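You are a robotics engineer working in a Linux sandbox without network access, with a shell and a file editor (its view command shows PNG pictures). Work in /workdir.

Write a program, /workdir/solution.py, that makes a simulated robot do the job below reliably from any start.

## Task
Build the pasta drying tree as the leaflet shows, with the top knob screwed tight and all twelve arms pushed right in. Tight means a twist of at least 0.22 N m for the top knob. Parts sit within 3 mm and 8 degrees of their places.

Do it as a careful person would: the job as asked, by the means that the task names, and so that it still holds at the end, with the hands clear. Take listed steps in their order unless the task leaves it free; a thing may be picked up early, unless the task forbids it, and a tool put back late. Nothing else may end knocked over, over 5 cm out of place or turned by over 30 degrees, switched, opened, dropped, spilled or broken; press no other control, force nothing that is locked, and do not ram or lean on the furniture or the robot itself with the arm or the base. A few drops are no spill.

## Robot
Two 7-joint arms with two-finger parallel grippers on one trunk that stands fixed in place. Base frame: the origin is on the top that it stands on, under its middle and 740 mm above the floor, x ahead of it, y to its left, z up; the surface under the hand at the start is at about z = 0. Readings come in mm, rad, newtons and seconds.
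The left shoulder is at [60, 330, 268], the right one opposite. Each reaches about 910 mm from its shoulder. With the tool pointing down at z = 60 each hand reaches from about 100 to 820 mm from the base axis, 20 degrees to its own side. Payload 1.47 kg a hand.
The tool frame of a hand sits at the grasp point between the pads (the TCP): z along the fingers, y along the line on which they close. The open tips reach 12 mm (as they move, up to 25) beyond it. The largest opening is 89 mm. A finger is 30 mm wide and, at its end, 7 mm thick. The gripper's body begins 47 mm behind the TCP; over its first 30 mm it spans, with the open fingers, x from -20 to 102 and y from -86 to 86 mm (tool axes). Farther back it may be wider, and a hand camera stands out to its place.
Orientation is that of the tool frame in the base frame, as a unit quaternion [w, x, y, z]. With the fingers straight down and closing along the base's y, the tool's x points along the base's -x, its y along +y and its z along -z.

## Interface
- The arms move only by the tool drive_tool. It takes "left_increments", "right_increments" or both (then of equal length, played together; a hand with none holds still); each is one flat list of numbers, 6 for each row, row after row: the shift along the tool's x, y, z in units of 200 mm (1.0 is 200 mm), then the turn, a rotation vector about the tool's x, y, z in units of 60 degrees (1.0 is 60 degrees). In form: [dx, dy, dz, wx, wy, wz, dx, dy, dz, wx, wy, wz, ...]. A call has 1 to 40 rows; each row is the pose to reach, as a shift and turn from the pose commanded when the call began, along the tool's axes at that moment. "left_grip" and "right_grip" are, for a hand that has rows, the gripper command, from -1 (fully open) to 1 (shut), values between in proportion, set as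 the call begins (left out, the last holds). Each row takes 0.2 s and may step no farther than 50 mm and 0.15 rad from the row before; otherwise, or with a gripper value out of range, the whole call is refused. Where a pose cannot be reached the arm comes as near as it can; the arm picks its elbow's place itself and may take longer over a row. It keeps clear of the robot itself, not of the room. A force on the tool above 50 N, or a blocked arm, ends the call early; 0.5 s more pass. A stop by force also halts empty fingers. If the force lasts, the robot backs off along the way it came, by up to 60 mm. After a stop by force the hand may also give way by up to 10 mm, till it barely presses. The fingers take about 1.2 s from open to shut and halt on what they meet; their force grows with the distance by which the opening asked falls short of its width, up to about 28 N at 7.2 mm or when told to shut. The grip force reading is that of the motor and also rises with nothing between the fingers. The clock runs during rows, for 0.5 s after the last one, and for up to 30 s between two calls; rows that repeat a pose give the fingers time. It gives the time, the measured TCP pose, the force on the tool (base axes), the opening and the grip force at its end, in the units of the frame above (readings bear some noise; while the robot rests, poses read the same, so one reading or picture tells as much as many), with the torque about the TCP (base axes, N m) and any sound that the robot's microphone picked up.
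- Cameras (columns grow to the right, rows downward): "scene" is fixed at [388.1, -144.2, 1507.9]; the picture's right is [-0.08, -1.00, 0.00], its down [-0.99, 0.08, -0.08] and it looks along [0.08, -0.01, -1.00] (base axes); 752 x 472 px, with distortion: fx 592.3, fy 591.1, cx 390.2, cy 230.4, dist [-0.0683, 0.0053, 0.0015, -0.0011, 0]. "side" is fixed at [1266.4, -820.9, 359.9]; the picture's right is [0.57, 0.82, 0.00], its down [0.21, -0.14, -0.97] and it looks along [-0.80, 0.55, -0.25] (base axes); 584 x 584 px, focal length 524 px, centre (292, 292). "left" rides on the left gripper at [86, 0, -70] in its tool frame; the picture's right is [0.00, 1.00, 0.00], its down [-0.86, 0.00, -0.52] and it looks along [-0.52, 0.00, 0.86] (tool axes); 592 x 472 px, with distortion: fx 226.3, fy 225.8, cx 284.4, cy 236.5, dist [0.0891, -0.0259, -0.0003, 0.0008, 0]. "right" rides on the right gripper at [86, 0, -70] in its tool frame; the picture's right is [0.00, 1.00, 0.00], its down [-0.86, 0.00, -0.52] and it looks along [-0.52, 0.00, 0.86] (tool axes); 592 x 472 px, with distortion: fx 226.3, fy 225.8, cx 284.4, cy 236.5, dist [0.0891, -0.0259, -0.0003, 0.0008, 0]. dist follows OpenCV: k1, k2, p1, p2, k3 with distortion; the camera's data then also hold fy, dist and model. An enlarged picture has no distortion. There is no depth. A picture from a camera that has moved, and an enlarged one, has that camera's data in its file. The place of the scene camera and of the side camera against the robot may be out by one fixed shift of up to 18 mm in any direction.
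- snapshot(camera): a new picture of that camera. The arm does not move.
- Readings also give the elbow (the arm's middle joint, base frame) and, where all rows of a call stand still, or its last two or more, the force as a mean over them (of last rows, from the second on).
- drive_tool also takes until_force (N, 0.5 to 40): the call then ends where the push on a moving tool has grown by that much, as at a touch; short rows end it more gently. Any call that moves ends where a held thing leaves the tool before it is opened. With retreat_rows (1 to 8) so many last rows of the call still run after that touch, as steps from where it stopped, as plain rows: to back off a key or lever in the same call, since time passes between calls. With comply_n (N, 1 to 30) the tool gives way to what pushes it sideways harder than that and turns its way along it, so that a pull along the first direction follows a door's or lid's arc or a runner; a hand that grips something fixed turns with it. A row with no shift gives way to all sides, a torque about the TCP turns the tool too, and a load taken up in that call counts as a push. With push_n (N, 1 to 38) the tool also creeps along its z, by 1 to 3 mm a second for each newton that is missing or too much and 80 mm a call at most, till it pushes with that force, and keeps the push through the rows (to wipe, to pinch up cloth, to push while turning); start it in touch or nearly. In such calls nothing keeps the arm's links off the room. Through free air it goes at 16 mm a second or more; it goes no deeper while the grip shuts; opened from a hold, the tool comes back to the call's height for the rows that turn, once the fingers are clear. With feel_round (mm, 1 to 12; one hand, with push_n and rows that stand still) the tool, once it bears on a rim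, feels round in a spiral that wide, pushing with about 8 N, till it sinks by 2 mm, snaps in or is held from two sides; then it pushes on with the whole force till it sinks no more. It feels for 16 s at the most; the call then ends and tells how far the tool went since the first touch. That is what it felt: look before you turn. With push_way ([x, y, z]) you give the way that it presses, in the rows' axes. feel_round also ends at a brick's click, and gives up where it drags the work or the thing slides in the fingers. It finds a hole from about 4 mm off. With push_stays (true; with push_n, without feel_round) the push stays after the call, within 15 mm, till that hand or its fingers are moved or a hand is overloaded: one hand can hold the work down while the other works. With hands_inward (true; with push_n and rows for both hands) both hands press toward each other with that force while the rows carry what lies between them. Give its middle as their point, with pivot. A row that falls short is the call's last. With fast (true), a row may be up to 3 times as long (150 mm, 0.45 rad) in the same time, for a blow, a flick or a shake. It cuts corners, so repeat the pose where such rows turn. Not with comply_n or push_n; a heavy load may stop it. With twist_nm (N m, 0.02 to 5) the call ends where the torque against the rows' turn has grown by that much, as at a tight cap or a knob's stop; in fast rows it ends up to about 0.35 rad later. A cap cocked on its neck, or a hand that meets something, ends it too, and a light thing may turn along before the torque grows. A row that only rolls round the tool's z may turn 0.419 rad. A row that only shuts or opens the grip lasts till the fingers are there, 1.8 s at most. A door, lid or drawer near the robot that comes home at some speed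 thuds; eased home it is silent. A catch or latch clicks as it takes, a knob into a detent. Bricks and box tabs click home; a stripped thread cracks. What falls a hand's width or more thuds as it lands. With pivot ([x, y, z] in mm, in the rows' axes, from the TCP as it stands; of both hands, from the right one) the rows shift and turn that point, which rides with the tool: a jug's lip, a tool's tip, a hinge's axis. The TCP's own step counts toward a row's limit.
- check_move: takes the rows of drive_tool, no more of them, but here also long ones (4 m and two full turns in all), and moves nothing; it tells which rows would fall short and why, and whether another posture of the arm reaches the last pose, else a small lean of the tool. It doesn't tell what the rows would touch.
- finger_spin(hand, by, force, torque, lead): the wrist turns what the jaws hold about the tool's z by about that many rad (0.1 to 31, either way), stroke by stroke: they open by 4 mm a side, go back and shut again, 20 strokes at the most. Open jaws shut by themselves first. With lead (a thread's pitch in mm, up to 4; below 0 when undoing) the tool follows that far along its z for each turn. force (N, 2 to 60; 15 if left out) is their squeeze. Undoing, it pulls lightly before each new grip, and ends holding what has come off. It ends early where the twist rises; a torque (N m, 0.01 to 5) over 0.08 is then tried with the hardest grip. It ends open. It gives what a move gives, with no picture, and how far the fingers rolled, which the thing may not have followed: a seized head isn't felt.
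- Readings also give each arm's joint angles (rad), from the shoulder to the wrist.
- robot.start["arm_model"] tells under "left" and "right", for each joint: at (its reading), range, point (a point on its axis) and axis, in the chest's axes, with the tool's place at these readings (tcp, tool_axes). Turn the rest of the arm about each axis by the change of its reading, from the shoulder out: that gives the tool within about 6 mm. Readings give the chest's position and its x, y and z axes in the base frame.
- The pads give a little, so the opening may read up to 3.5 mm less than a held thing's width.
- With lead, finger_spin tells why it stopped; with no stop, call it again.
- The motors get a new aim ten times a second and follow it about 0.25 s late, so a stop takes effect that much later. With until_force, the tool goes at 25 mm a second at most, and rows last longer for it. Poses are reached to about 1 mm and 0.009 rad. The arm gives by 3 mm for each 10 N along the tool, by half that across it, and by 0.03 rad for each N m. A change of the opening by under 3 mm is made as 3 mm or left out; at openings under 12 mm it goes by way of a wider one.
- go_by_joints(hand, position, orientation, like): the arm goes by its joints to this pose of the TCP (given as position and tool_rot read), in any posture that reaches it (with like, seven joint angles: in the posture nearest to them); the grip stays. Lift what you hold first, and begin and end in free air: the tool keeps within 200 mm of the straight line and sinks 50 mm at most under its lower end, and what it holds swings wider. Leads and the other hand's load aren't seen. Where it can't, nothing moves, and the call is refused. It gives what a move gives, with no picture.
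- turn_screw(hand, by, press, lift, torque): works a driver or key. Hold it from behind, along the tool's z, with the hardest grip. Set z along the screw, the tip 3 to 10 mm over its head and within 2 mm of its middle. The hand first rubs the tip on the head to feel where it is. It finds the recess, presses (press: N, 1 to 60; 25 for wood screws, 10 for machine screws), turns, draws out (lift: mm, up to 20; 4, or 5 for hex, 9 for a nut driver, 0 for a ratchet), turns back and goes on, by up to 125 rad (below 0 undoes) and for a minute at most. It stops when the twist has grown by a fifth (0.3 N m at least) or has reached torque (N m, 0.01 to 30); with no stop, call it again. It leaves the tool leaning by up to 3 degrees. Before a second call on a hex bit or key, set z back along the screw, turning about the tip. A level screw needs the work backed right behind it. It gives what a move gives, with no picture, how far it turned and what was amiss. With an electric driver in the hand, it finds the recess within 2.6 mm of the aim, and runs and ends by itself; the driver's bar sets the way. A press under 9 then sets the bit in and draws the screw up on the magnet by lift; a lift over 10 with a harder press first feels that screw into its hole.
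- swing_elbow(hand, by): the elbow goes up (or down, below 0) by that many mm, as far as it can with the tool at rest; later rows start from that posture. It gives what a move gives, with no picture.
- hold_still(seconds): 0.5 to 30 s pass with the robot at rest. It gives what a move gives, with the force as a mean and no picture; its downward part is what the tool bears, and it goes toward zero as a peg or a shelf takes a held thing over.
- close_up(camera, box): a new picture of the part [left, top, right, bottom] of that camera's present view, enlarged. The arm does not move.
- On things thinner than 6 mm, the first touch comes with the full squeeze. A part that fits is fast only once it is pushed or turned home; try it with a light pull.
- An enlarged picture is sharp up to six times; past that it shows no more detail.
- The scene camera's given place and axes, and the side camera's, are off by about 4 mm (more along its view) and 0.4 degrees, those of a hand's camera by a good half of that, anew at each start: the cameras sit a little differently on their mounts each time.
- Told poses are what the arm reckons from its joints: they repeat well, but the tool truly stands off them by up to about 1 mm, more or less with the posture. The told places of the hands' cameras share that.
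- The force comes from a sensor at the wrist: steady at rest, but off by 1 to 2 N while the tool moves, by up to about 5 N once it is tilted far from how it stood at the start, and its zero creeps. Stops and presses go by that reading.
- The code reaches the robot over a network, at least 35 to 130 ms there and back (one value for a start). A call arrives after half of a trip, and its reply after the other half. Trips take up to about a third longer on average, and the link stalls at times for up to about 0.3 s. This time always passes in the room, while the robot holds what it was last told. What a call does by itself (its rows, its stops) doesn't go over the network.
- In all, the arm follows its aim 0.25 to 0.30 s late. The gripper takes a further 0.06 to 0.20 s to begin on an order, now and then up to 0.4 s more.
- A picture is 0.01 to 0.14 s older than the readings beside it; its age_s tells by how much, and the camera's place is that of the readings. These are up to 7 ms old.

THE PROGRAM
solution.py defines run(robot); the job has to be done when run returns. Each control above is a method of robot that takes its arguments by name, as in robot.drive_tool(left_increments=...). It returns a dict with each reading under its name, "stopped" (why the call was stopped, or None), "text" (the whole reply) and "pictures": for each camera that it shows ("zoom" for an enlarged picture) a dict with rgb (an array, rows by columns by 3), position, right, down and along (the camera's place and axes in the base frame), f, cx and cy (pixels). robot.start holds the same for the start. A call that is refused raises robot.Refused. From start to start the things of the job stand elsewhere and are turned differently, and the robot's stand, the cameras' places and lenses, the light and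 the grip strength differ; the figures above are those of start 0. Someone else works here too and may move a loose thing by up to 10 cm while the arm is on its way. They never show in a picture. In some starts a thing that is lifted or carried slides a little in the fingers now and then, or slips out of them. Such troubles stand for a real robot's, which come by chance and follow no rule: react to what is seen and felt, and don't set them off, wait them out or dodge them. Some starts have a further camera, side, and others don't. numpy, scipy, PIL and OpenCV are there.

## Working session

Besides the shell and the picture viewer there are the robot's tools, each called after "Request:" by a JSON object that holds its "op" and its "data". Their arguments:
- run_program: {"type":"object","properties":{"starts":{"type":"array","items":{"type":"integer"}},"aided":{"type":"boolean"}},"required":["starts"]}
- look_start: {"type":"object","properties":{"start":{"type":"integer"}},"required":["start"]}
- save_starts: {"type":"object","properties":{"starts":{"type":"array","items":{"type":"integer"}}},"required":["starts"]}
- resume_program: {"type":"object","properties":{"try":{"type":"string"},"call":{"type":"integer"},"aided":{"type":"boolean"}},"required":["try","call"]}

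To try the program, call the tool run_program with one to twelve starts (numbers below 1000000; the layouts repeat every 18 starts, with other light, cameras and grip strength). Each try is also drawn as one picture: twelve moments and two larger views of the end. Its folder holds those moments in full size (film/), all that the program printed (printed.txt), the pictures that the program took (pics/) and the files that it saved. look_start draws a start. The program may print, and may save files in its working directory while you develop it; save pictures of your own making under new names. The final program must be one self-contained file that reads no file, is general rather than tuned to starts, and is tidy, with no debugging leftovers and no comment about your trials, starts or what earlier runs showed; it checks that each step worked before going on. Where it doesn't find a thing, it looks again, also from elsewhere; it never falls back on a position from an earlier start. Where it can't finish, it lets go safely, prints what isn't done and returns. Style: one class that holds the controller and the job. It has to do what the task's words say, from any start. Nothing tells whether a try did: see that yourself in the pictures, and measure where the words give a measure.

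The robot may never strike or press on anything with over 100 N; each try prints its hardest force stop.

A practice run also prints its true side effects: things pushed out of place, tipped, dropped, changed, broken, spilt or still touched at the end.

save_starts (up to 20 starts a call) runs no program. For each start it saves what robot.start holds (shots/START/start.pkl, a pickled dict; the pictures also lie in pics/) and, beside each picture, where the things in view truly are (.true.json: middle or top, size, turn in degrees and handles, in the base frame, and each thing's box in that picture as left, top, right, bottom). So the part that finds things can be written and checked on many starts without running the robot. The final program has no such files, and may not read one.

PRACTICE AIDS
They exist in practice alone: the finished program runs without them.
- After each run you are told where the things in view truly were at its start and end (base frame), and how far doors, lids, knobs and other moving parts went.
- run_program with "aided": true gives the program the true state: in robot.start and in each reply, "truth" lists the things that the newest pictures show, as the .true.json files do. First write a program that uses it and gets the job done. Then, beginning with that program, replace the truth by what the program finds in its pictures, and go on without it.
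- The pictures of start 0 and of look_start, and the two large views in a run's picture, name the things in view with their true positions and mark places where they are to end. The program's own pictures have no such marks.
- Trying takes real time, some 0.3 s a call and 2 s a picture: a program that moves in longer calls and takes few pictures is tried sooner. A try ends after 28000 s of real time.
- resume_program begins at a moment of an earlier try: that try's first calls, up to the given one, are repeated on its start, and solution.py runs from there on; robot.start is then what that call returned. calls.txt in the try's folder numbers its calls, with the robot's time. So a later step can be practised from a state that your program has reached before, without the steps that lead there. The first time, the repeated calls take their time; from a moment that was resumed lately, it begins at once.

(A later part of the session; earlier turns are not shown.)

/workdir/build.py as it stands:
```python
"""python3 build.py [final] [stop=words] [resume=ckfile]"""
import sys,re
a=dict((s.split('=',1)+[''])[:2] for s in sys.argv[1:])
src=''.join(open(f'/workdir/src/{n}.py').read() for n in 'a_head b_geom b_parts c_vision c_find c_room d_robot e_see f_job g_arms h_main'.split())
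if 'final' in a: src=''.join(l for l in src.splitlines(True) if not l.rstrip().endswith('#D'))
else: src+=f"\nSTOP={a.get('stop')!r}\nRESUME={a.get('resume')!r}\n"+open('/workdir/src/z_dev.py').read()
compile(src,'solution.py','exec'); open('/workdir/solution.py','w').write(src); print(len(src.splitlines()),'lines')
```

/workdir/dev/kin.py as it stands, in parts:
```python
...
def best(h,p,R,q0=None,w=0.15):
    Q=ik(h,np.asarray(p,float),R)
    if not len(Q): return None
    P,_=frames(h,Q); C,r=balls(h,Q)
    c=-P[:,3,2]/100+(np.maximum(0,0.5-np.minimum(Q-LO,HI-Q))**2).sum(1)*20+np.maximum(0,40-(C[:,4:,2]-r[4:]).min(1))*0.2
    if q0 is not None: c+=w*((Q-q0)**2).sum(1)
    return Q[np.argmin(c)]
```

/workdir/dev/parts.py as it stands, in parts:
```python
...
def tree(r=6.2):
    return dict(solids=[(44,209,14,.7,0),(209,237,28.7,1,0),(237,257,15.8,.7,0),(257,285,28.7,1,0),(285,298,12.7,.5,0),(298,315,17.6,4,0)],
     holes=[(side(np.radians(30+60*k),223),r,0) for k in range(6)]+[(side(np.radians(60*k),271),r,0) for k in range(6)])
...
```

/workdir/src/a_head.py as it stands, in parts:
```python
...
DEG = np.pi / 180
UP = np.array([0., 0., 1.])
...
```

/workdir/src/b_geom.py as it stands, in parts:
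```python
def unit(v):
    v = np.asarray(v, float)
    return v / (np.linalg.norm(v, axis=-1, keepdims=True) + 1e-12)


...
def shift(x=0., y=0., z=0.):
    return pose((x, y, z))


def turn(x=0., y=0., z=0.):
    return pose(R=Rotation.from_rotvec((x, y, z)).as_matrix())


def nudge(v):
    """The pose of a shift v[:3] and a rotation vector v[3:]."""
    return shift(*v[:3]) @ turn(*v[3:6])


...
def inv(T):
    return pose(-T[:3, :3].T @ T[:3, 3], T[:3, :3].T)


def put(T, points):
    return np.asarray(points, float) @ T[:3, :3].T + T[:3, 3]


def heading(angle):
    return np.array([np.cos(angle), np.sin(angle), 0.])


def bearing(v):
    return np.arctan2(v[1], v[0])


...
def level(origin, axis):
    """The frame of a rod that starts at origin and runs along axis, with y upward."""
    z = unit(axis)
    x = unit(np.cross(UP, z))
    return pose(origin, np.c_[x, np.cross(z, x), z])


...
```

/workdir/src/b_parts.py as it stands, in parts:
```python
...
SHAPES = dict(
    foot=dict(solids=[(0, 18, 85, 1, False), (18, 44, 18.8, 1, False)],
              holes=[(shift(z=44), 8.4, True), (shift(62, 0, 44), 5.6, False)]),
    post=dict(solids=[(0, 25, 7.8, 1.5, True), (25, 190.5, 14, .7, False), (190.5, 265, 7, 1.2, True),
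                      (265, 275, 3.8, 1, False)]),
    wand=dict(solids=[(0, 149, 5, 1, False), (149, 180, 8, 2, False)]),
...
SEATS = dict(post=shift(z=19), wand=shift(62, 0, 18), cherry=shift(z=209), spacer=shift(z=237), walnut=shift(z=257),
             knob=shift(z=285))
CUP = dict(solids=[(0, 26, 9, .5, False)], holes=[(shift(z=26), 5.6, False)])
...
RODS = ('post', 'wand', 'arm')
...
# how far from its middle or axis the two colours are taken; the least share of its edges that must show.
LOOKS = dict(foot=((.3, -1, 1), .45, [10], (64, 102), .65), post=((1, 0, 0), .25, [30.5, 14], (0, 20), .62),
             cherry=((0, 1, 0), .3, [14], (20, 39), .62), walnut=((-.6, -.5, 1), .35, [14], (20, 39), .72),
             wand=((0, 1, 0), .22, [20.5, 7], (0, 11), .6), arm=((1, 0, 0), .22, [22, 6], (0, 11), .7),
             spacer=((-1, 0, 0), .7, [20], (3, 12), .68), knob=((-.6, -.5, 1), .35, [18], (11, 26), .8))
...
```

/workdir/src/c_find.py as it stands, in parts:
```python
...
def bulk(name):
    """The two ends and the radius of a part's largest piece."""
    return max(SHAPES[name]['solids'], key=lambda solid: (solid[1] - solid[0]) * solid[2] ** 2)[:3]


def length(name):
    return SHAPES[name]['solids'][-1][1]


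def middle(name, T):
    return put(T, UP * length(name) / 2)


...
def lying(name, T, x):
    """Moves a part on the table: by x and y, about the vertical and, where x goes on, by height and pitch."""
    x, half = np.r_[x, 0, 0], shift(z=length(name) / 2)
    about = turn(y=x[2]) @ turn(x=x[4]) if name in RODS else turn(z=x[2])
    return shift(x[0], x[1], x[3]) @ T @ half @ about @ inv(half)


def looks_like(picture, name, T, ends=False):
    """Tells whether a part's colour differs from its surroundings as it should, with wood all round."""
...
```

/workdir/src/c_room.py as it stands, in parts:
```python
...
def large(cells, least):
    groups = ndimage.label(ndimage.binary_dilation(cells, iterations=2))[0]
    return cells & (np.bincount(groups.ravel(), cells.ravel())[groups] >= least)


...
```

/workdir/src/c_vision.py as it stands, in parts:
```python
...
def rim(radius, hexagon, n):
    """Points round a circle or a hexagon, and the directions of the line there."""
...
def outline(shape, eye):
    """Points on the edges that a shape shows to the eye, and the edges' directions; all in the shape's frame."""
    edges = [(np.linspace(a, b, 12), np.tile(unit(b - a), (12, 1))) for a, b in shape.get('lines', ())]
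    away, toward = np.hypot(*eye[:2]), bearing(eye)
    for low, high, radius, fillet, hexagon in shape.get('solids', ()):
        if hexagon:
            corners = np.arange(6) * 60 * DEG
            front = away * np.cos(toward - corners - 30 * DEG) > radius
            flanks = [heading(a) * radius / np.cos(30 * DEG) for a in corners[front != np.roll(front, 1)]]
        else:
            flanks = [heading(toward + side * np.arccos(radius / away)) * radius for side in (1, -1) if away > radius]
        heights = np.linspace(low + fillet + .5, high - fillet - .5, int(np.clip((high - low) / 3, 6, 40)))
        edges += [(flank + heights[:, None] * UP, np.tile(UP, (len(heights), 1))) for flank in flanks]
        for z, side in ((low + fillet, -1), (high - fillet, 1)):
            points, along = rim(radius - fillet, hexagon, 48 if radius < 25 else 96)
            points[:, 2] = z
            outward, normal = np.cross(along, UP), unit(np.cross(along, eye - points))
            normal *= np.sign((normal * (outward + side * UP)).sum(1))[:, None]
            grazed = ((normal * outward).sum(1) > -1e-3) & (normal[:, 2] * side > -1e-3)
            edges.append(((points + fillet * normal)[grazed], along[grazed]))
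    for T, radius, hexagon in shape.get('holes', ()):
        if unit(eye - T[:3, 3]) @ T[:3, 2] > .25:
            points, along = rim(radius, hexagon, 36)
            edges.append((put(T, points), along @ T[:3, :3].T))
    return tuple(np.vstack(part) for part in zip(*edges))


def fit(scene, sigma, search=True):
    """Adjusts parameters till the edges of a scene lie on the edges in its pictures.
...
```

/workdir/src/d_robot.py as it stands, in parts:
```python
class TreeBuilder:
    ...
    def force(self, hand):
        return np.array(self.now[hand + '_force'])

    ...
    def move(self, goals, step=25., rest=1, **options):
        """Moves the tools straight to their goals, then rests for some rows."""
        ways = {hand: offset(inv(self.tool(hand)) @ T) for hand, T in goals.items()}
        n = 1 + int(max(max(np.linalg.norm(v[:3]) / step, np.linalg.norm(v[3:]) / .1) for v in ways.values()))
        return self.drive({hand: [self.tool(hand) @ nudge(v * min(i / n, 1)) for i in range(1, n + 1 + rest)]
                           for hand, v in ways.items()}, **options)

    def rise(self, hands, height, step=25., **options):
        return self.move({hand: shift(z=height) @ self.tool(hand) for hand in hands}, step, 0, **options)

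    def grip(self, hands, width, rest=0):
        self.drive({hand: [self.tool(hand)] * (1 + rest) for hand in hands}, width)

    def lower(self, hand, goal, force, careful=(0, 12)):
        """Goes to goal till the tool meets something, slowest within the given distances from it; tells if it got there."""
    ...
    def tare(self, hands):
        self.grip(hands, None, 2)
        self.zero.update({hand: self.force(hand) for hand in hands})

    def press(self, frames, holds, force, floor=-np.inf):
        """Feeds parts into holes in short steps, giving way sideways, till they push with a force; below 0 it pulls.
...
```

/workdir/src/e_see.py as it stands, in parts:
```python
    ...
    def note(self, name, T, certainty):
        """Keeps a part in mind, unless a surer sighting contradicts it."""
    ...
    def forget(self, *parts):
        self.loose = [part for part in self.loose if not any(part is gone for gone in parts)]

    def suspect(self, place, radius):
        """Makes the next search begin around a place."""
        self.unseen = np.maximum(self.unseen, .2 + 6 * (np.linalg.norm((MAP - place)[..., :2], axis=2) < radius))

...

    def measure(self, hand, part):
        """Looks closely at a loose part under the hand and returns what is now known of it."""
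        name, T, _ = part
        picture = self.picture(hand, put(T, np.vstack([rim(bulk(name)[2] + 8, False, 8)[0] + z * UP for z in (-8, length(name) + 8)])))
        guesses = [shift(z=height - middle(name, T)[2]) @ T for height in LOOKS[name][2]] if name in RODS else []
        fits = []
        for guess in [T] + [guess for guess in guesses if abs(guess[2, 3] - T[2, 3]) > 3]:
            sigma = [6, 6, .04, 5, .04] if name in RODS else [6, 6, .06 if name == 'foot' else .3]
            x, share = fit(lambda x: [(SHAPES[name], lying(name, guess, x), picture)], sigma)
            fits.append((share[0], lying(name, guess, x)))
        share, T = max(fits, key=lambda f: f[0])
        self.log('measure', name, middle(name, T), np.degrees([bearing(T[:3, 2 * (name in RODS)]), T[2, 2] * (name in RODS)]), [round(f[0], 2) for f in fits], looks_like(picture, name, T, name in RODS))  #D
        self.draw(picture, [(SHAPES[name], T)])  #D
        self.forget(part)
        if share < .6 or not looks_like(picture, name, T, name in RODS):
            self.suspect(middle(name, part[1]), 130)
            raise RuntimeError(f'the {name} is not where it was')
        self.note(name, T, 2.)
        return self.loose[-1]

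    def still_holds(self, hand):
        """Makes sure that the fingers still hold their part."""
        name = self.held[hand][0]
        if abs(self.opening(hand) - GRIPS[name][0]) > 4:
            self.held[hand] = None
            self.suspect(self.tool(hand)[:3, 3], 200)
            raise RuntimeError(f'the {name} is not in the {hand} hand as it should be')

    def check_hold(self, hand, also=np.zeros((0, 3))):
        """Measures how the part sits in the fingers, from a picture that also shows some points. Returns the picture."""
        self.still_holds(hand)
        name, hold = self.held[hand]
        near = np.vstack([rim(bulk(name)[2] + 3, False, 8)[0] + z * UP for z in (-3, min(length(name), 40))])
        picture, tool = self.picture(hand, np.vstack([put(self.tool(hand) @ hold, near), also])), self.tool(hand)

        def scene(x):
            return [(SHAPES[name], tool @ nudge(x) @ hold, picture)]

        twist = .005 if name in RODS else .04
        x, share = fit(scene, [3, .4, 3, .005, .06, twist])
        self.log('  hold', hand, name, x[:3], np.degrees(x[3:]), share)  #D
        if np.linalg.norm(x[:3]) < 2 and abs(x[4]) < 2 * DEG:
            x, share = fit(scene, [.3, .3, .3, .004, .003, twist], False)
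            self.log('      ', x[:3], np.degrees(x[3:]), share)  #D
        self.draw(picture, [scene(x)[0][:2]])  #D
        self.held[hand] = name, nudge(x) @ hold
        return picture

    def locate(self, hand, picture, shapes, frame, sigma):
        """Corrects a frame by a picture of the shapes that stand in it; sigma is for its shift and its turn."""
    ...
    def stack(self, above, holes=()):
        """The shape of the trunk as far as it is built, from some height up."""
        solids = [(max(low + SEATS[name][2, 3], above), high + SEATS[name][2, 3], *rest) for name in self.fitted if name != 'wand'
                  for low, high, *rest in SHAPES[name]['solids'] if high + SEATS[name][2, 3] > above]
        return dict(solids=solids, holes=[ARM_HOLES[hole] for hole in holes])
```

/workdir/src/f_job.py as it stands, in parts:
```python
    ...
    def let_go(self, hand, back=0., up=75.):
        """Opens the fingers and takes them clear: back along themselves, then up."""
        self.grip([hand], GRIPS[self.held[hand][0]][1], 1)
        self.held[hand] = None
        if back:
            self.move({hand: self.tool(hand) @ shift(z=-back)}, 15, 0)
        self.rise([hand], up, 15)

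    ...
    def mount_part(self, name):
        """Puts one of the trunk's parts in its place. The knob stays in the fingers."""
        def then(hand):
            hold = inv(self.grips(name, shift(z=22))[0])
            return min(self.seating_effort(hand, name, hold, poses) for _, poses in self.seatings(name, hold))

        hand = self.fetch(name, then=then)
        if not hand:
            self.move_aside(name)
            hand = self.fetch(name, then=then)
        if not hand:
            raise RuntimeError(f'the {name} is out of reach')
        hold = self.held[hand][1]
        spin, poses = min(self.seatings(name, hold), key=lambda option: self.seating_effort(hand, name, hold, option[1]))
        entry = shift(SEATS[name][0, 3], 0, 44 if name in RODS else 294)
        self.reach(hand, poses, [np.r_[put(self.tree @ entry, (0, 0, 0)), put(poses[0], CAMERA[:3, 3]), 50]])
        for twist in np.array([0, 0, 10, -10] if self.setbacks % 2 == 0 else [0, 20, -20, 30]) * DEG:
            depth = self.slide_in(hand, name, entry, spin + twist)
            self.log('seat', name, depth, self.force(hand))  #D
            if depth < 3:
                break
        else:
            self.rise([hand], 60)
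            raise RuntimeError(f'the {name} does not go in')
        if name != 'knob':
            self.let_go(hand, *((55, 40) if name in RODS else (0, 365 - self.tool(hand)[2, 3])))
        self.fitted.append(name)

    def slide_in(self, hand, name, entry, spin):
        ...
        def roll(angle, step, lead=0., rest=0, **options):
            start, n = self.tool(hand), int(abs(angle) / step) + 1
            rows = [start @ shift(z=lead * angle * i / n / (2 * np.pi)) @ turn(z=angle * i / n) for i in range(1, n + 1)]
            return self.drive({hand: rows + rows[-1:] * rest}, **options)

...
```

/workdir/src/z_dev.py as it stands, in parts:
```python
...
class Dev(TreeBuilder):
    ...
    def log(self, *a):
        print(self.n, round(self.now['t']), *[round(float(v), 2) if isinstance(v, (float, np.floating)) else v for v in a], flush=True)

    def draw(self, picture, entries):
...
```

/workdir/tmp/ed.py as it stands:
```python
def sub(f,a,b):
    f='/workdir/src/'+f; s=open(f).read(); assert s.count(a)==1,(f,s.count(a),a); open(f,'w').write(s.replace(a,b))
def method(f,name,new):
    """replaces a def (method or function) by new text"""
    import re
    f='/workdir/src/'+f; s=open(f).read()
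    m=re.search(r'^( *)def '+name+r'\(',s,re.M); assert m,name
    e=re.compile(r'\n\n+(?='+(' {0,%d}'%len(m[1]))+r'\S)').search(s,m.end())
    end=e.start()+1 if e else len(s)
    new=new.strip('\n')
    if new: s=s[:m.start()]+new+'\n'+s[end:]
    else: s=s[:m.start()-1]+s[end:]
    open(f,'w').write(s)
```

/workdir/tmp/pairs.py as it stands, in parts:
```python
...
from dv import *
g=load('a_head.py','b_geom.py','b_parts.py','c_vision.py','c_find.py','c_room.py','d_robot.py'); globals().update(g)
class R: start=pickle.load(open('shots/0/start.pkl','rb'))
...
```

View /workdir/tmp/a.png

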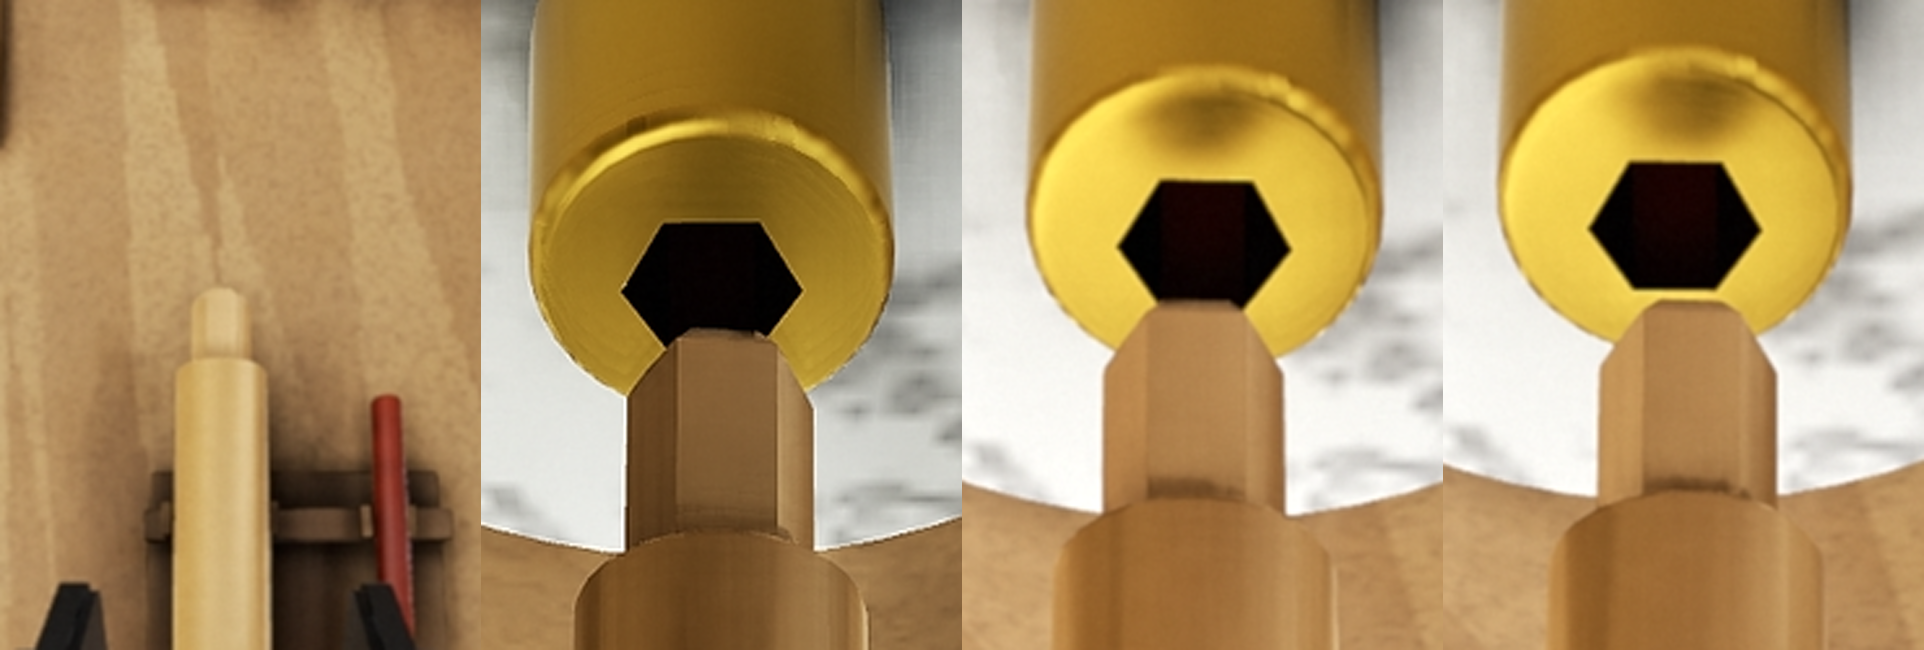

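```bash
cd /workdir && python3 - <<'E'
import sys; sys.path.insert(0,'/workdir/tmp')
from ed import *
sub('b_parts.py',"(shift(z=44), 8.4, True)","(shift(z=44), 8.05, True)")
sub('b_parts.py',"(0, 25, 7.8, 1.5, True)","(0, 25, 7.85, 1.5, True)")
sub('b_parts.py',"[30.5, 14]","[30.2, 14]")
sub('c_vision.py',"flanks = [heading(a) * radius / np.cos(30 * DEG) for a in corners[front != np.roll(front, 1)]]",
 "shown = front | np.roll(front, 1) if np.linalg.norm(eye) < 200 else front != np.roll(front, 1)\n            flanks = [heading(a) * radius / np.cos(30 * DEG) for a in corners[shown]]")
method('e_see.py','measure','''
    def measure(self, hand, part):
        """Looks closely at a loose part under the hand and returns what is now known of it."""
        def fitted(guess, sigma):
            x, share = fit(lambda x: [(SHAPES[name], lying(name, guess, x), picture)], sigma)
            return share[0], lying(name, guess, x)

        name, T, _ = part
        around = [rim(bulk(name)[2] + 8, False, 8)[0] + z * UP for z in (-8, length(name) + 8)]
        picture = self.picture(hand, put(T, np.vstack(around)))
        if name in RODS:
            resting = [level(middle(name, T) * (1, 1, 0) + z * UP, T[:3, 2] * (1, 1, 0)) @ shift(z=-length(name) / 2)
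                       for z in LOOKS[name][2]]
            fits = [fitted(guess, [6, 6, .04]) for guess in resting]
            leaning = max((fitted(guess, [4, 4, .03, 5, .05]) for _, guess in fits), key=lambda f: f[0])
            fits += [leaning] * int(leaning[0] > max(f[0] for f in fits) + .08)
        else:
            fits = [fitted(T, [6, 6, .06 if name == 'foot' else .3])]
        share, T = max(fits, key=lambda f: f[0])
        self.log('measure', name, middle(name, T), np.degrees([bearing(T[:3, 2 * (name in RODS)]), T[2, 2] * (name in RODS)]), [round(f[0], 2) for f in fits], name in RODS and (round(leaning[0], 2), middle(name, leaning[1])[2].round(1), np.degrees(leaning[1][2, 2]).round(1)), looks_like(picture, name, T, name in RODS))  #D
        self.draw(picture, [(SHAPES[name], T)])  #D
        self.forget(part)
        if share < .6 or not looks_like(picture, name, T, name in RODS):
            self.suspect(middle(name, part[1]), 130)
            raise RuntimeError(f'the {name} is not where it was')
        self.note(name, T, 2.)
        return self.loose[-1]
''')
method('e_see.py','check_hold','''
    def check_hold(self, hand, also=np.zeros((0, 3))):
        """Measures how the part sits in the fingers, from a picture that also shows some points. Returns the picture."""
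        def moved(x):
            return nudge(np.r_[x[:5], 0]) @ hold @ turn(z=x[5])

        self.still_holds(hand)
        name, hold = self.held[hand]
        near = np.vstack([rim(bulk(name)[2] + 3, False, 8)[0] + z * UP for z in (-3, min(length(name), 40))])
        picture, tool = self.picture(hand, np.vstack([put(self.tool(hand) @ hold, near), also])), self.tool(hand)
        (small, fair), (large, best) = (
            fit(lambda x: [(SHAPES[name], tool @ moved(x), picture)], sigma, search)
            for sigma, search in (([.5, .3, .5, .004, .003, .06], False), ([3, .4, 3, .005, .06, .1], True)))
        x = large if best[0] > fair[0] + .06 else small
        self.log('  hold', hand, name, small[:3], np.degrees(small[3:]), fair, large[:3], np.degrees(large[3:]), best)  #D
        self.draw(picture, [(SHAPES[name], tool @ moved(x))])  #D
        self.held[hand] = name, moved(x)
        return picture
''')
sub('f_job.py',"""        for twist in np.array([0, 0, 10, -10] if self.setbacks % 2 == 0 else [0, 20, -20, 30]) * DEG:
            depth = self.slide_in(hand, name, entry, spin + twist)
            self.log('seat', name, depth, self.force(hand))  #D
            if depth < 3:
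                break
        else:
            self.rise([hand], 60)
            raise RuntimeError(f'the {name} does not go in')
        if name != 'knob':
            self.let_go(hand, *((55, 40) if name in RODS else (0, 365 - self.tool(hand)[2, 3])))
        self.fitted.append(name)
""","""        if not any(self.slide_in(hand, name, entry, spin, aside) for aside in (0, 0, 1.5, -1.5)):
            self.rise([hand], 60, 15)
            raise RuntimeError(f'the {name} does not go in')
        if name == 'post':
            self.drop_post(hand)
        elif name != 'knob':
            self.let_go(hand, *((55, 40) if name in RODS else (0, 365 - self.tool(hand)[2, 3])))
        self.fitted.append(name)
""")
method('f_job.py','slide_in','''
    def slide_in(self, hand, name, entry, spin, aside):
        """Aims the held part at its place, or a little beyond as the camera sees it, and lowers it till it is in."""
        def tool_at(height):
            return frame @ shift(z=height) @ turn(z=spin) @ inv(self.held[hand][1])

        frame = self.tree @ entry
        self.move({hand: tool_at(14 if name in RODS else 65)}, 15)
        if name == 'post':
            shapes, shown, sigma = [(SHAPES['foot'], inv(entry))], (26, -26, 4), [6, 6, .5, 1e-4, 1e-4, .08]
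        elif name == 'wand':
            shapes, shown, sigma = [(CUP, shift(z=-26))], (20, -26, 4), [4, 4, .5, 1e-4, 1e-4, 1e-4]
        else:
            shapes, shown, sigma = [(self.stack(185), inv(entry))], (30, -75, 4), [4, 4, .5, .01, .01, .05]
        points = put(frame, np.vstack([rim(shown[0], False, 8)[0] + z * UP for z in shown[1:]]))
        picture = self.check_hold(hand, points)
        frame = self.locate(hand, picture, shapes, frame, sigma)
        if name != 'wand':
            self.tree = frame @ inv(entry)
            self.tree[2, 3] = 0
        frame = shift(*aside * unit((frame - picture['eye'])[:3, 3] * (1, 1, 0))) @ frame
        self.move({hand: tool_at(10)}, 15, 0)
        self.move({hand: tool_at(4)}, 4)
        self.tare([hand])
        seat = SEATS[name][2, 3] - entry[2, 3] + {'cherry': 6, 'knob': 7.5}.get(name, 0)
        hold, frames = self.held[hand][1], {hand: frame @ turn(z=spin)}
        for _ in range(4):
            careful = (0, 100) if name in RODS + ('knob',) else (-seat - 16, 100)
            self.lower(hand, frames[hand] @ shift(z=seat - 2 * (name != 'cherry')) @ inv(hold), 5, careful)
            height = (inv(frame) @ self.tool(hand) @ hold)[2, 3]
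            self.log('seat', name, height, height - seat, self.force(hand))  #D
            if height < (-7 if name == 'post' else seat + 2.5):
                return True
            if not self.wriggle(frames, {hand: hold}, height - 2.5):
                break
        self.press(frames, {hand: hold}, 0)
        return False

    def wriggle(self, frames, holds, floor):
        """Turns a part that is stuck to and fro under a light push; tells whether it sank to floor."""
        hand, = frames
        twists = [side * (base + step) for base in range(0, 6 + 12 * min(self.setbacks, 2), 6)
                  for side in (1, -1) for step in (3, 6)]
        for change in np.diff([0] + twists) * DEG:
            if self.press(frames, holds, 6, floor)[0][0] < floor:
                return True
            turned = frames[hand] @ turn(z=change)
            self.move({hand: turned @ inv(frames[hand]) @ self.tool(hand)})
            frames[hand] = turned
        return self.press(frames, holds, 6, floor)[0][0] < floor

    def drop_post(self, hand):
        """Lets the post, which a firm grip would jam, slide home by its weight, and makes sure that it did."""
        gripping = self.tool(hand)
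        self.grip([hand], 34, 2)
        self.let_go(hand, 55, 40)
        picture = self.picture(hand, put(self.tree, [(x, y, z) for x in (-20, 20) for y in (-20, 20) for z in (35, 250)]))
        x, share = fit(lambda x: [(SHAPES['post'], self.tree @ SEATS['post'] @ nudge(x), picture)], [2, 2, 8, .015, .015, .05])
        self.log('post stands', x[:3], np.degrees(x[3:]), share)  #D
        self.draw(picture, [(SHAPES['post'], self.tree @ SEATS['post'] @ nudge(x))])  #D
        if share[0] < .4:
            self.suspect(self.tree[:3, 3], 250)
            raise RuntimeError('the post does not stand')
        if x[2] > 4:
            self.move({hand: gripping @ shift(z=-40)})
            self.move({hand: gripping}, 10)
            self.grip([hand], 0, 1)
            self.held[hand] = 'post', inv(self.tool(hand)) @ self.tree @ SEATS['post'] @ nudge(x)
            self.rise([hand], 60, 8)
            raise RuntimeError('the post is stuck')
''')
sub('e_see.py',"found], ","found], ") if 0 else None
E
python3 build.py stop='push in'
```

```text
1774 lines
```

Request:
{"op": "run_program", "data": {"starts": [12,0]}}

```text
start 12: the program ran to its end; ended at 547 s after 417 calls; force stops 0; side effects: none; picture: runs/016_start12/film.png
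truly, at the start (base frame, mm): marble foot middle [353.0, -303.0, 22.0], turned -66.0 degrees; beech post middle [551.0, -92.0, 30.0], turned 39.0 degrees; noodle wand middle [521.0, -139.0, 21.0], turned 39.0 degrees; beech spacer middle [402.0, -65.0, 10.0], turned -24.0 degrees; cherry hub middle [525.0, -379.0, 14.0], turned -145.0 degrees; drying arm middle [805.0, -262.0, 6.0], turned 131.0 degrees; drying arm middle [760.0, -372.0, 22.0], turned 134.0 degrees; drying arm middle [733.0, -398.0, 22.0], turned 134.0 degrees; drying arm middle [707.0, -423.0, 22.0], turned 134.0 degrees; drying arm middle [682.0, -448.0, 22.0], turned 134.0 degrees; drying arm middle [656.0, -473.0, 22.0], turned 134.0 degrees; walnut hub middle [584.0, -522.0, 14.0], turned -37.0 degrees; drying arm middle [259.0, 68.0, 22.0], turned 135.0 degrees; drying arm middle [233.0, 43.0, 22.0], turned 135.0 degrees; drying arm middle [207.0, 17.0, 22.0], turned 135.0 degrees; drying arm middle [181.0, -8.0, 22.0], turned 135.0 degrees
truly, at the end (base frame, mm): marble foot middle [353.0, -303.0, 22.0], turned -65.0 degrees; beech post middle [353.0, -303.0, 157.0], turned 114.0 degrees; noodle wand middle [347.0, -364.0, 108.0], turned 104.0 degrees; beech spacer middle [402.0, -64.0, 10.0], turned -24.0 degrees; cherry hub middle [412.0, -87.0, 29.0], turned -88.0 degrees; drying arm middle [805.0, -262.0, 6.0], turned 131.0 degrees; drying arm middle [760.0, -372.0, 22.0], turned 134.0 degrees; drying arm middle [733.0, -398.0, 22.0], turned 134.0 degrees; drying arm middle [707.0, -423.0, 22.0], turned 134.0 degrees; drying arm middle [682.0, -448.0, 22.0], turned 134.0 degrees; drying arm middle [656.0, -473.0, 22.0], turned 134.0 degrees; walnut hub middle [584.0, -522.0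, 14.0], turned -37.0 degrees; drying arm middle [259.0, 68.0, 22.0], turned 135.0 degrees; drying arm middle [233.0, 43.0, 22.0], turned 135.0 degrees; drying arm middle [207.0, 17.0, 22.0], turned 135.0 degrees; drying arm middle [181.0, -8.0, 22.0], turned 135.0 degrees

330 430   found [('arm', 0.83)]
330 430 glance [-600.  690.    0.] left 1.41
335 436   found [('spacer', 0.75)]
335 436 glance [-600.  690.    0.] left 1.51
340 443   found [('spacer', 0.69)]
340 443 glance [-280.  690.    0.] left 0.07
345 449   found []
345 449 glance [ 660. -480.    0.] right 1.9
351 456   found [('walnut', 0.95), ('arm', 1.0), ('arm', 1.0), ('arm', 0.97), ('arm', 0.94), ('arm', 0.86), ('arm', 0.91)]
351 456 glance [ 150. -510.    0.] right 0.93
357 464   found [('arm', 0.71)]
Could not fit the cherry: the cherry is nowhere to be seen
357 464 == fit the cherry cpu 51 real 503
357 464 glance [-600.  200.    0.] left 1.49
362 471   found []
362 471 glance [-110. -110.    0.] right 1.24
370 481   found [('arm', 0.95), ('arm', 0.93), ('arm', 0.87)]
370 481 glance [130. 360.   0.] left 1.62
376 490   found []
376 490 glance [-600.  690.    0.] left 2.1
382 497   found []
382 497 glance [-600.  490.    0.] left 1.33
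387 503   found [('arm', 0.75), ('arm', 0.74)]
387 503 glance [ 390. -100.    0.] left 0.95
393 512   found [('cherry', 0.73), ('arm', 1.0), ('arm', 1.0), ('arm', 1.0), ('arm', 1.0), ('arm', 1.0), ('arm', 0.97), ('arm', 0.7), ('knob', 1.0)]
393 512 fetch cherry [('left', inf), ('right', inf)]
393 512 fetch cherry [('left', 1.3), ('right', 1.6)]
397 520 measure cherry [409.66 -88.9   14.  ] [6.74 0.  ] [0.32] False True
Could not fit the cherry: the cherry is not where it was
397 520 == fit the cherry cpu 66 real 565
397 520 glance [410. -90.   0.] left 0.31
403 526   found [('cherry', 0.71), ('arm', 1.0), ('arm', 1.0), ('arm', 1.0), ('arm', 1.0), ('arm', 1.0), ('arm', 0.95), ('arm', 0.94), ('knob', 1.0)]
403 526 fetch cherry [('left', inf), ('right', inf)]
403 526 fetch cherry [('left', 1.0), ('right', 1.6)]
406 533 measure cherry [412.4  -88.43  14.  ] [-19.32   0.  ] [0.35] False True
Could not fit the cherry: the cherry is not where it was
406 533 == fit the cherry cpu 70 real 579
406 533 glance [410. -90.   0.] left 0.16
412 539   found [('cherry', 0.64), ('arm', 1.0), ('arm', 1.0), ('arm', 1.0), ('arm', 0.98), ('arm', 0.94), ('arm', 0.97), ('knob', 1.0)]
412 539 fetch cherry [('left', inf), ('right', inf)]
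412 539 fetch cherry [('left', 1.0), ('right', 1.6)]
415 545 measure cherry [411.13 -84.84  14.  ] [0.91 0.  ] [0.31] False True
Could not fit the cherry: the cherry is not where it was
Not done: fit the cherry; fit the spacer; fit the walnut; fit the knob; screw the knob tight; push in 12 arms
416 547 end cpu 73 real 593

start 0: the program ran to its end; ended at 363 s after 260 calls; force stops 0; side effects: none; picture: runs/016_start0/film.png
truly, at the start (base frame, mm): marble foot middle [405.0, -214.0, 22.0], turned -43.0 degrees; beech post middle [556.0, -63.0, 30.0], turned 51.0 degrees; noodle wand middle [536.0, -115.0, 21.0], turned 51.0 degrees; beech spacer middle [133.0, -224.0, 10.0], turned 109.0 degrees; cherry hub middle [610.0, -290.0, 14.0], turned -73.0 degrees; drying arm middle [725.0, -387.0, 22.0], turned 160.0 degrees; drying arm middle [713.0, -421.0, 22.0], turned 160.0 degrees; drying arm middle [701.0, -456.0, 22.0], turned 160.0 degrees; drying arm middle [689.0, -490.0, 22.0], turned 160.0 degrees; drying arm middle [677.0, -523.0, 22.0], turned 160.0 degrees; drying arm middle [665.0, -557.0, 22.0], turned 160.0 degrees; walnut hub middle [511.0, -436.0, 14.0], turned -1.0 degrees; drying arm middle [394.0, 163.0, 6.0], turned -10.0 degrees; drying arm middle [328.0, 107.0, 22.0], turned 155.0 degrees; drying arm middle [312.0, 74.0, 22.0], turned 155.0 degrees; drying arm middle [297.0, 41.0, 22.0], turned 155.0 degrees
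truly, at the end (base frame, mm): marble foot middle [405.0, -214.0, 22.0], turned -43.0 degrees; beech post middle [405.0, -214.0, 157.0], turned 136.0 degrees; noodle wand middle [423.0, -273.0, 108.0], turned 53.0 degrees; beech spacer middle [133.0, -224.0, 10.0], turned 109.0 degrees; cherry hub middle [480.0, -361.0, 14.0], turned -45.0 degrees; drying arm middle [725.0, -387.0, 22.0], turned 160.0 degrees; drying arm middle [713.0, -421.0, 22.0], turned 160.0 degrees; drying arm middle [701.0, -456.0, 22.0], turned 160.0 degrees; drying arm middle [689.0, -490.0, 22.0], turned 160.0 degrees; drying arm middle [677.0, -523.0, 22.0], turned 160.0 degrees; drying arm middle [665.0, -557.0, 22.0], turned 160.0 degrees; walnut hub middle [511.0, -436.0, 14.0], turned -1.0 degrees; drying arm middle [394.0, 163.0, 6.0], turned -10.0 degrees; drying arm middle [328.0, 107.0, 22.0], turned 155.0 degrees; drying arm middle [312.0, 74.0, 22.0], turned 155.0 degrees; drying arm middle [297.0, 41.0, 22.0], turned 155.0 degrees
herry: the cherry is out of reach
192 261 == fit the cherry cpu 29 real 276
192 261 fetch cherry [('right', inf)]
192 261 fetch cherry [('right', 0.4)]
195 265 measure cherry [ 441.04 -479.65   14.  ] [-26.13   0.  ] [0.76] False True
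198 271 take right cherry [ 0.07 -0.35 -0.9 ] 58.0
203 276   hold right cherry [-0.6  -0.04  0.44] [-0.05  0.04 -0.54] [0.59] [-1.37  0.16  0.72] [ 0.01  0.66 -0.28] [0.74]
205 280   ! drive_tool stopped in row 11 (right hand): the force on the tool changed by as much as was asked
207 284 fetch cherry [('left', inf), ('right', inf)]
Could not fit the cherry: the cherry is out of reach
207 284 == fit the cherry cpu 30 real 297
207 284 fetch cherry [('left', inf), ('right', inf)]
207 284 fetch cherry [('left', 0.8), ('right', 0.5)]
210 286 measure cherry [399.66 -48.86  14.  ] [36.92  0.  ] [0.79] False True
213 293 take right cherry [ 0.08 -0.97 -0.4 ] 58.0
219 301   hold right cherry [-0.71  0.09 -0.11] [-0.08  0.16 -0.05] [0.73] [-0.79  0.1  -0.2 ] [-0.12  0.52 -0.77] [0.72]
221 305   ! drive_tool stopped in row 11 (right hand): the force on the tool changed by as much as was asked
223 308 fetch cherry [('right', inf)]
Could not fit the cherry: the cherry is out of reach
223 308 == fit the cherry cpu 31 real 320
223 308 fetch cherry [('right', inf)]
223 308 fetch cherry [('right', 0.3)]
226 311 measure cherry [ 440.59 -470.34   14.  ] [-3.68  0.  ] [0.77] False True
229 318 take right cherry [ 0.33  0.23 -0.3 ] 56.8
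234 324   hold right cherry [-0.53  0.11  0.31] [-0.04  0.07 -0.42] [0.61] [-0.94  0.11  0.64] [ 0.15  0.69 -0.79] [0.71]
236 328   ! drive_tool stopped in row 11 (right hand): the force on the tool changed by as much as was asked
238 332 fetch cherry [('right', inf)]
Could not fit the cherry: the cherry is out of reach
238 332 == fit the cherry cpu 32 real 340
238 332 fetch cherry [('right', inf)]
238 332 fetch cherry [('right', 0.6)]
246 340 measure cherry [ 471.17 -360.1    14.  ] [-3.71  0.  ] [0.7] False True
249 347 take right cherry [ 0.37  0.57 -0.1 ] 56.8
254 352   hold right cherry [-0.45  0.08  0.12] [ 0.11 -0.05  0.27] [0.53] [-1.58  0.09  0.55] [0.17 0.5  0.21] [0.71]
256 357   ! drive_tool stopped in row 11 (right hand): the force on the tool changed by as much as was asked
258 360 fetch cherry [('right', inf)]
Could not fit the cherry: the cherry is out of reach
Not done: fit the cherry; fit the spacer; fit the walnut; fit the knob; screw the knob tight; push in 12 arms
260 363 end cpu 33 real 365
```

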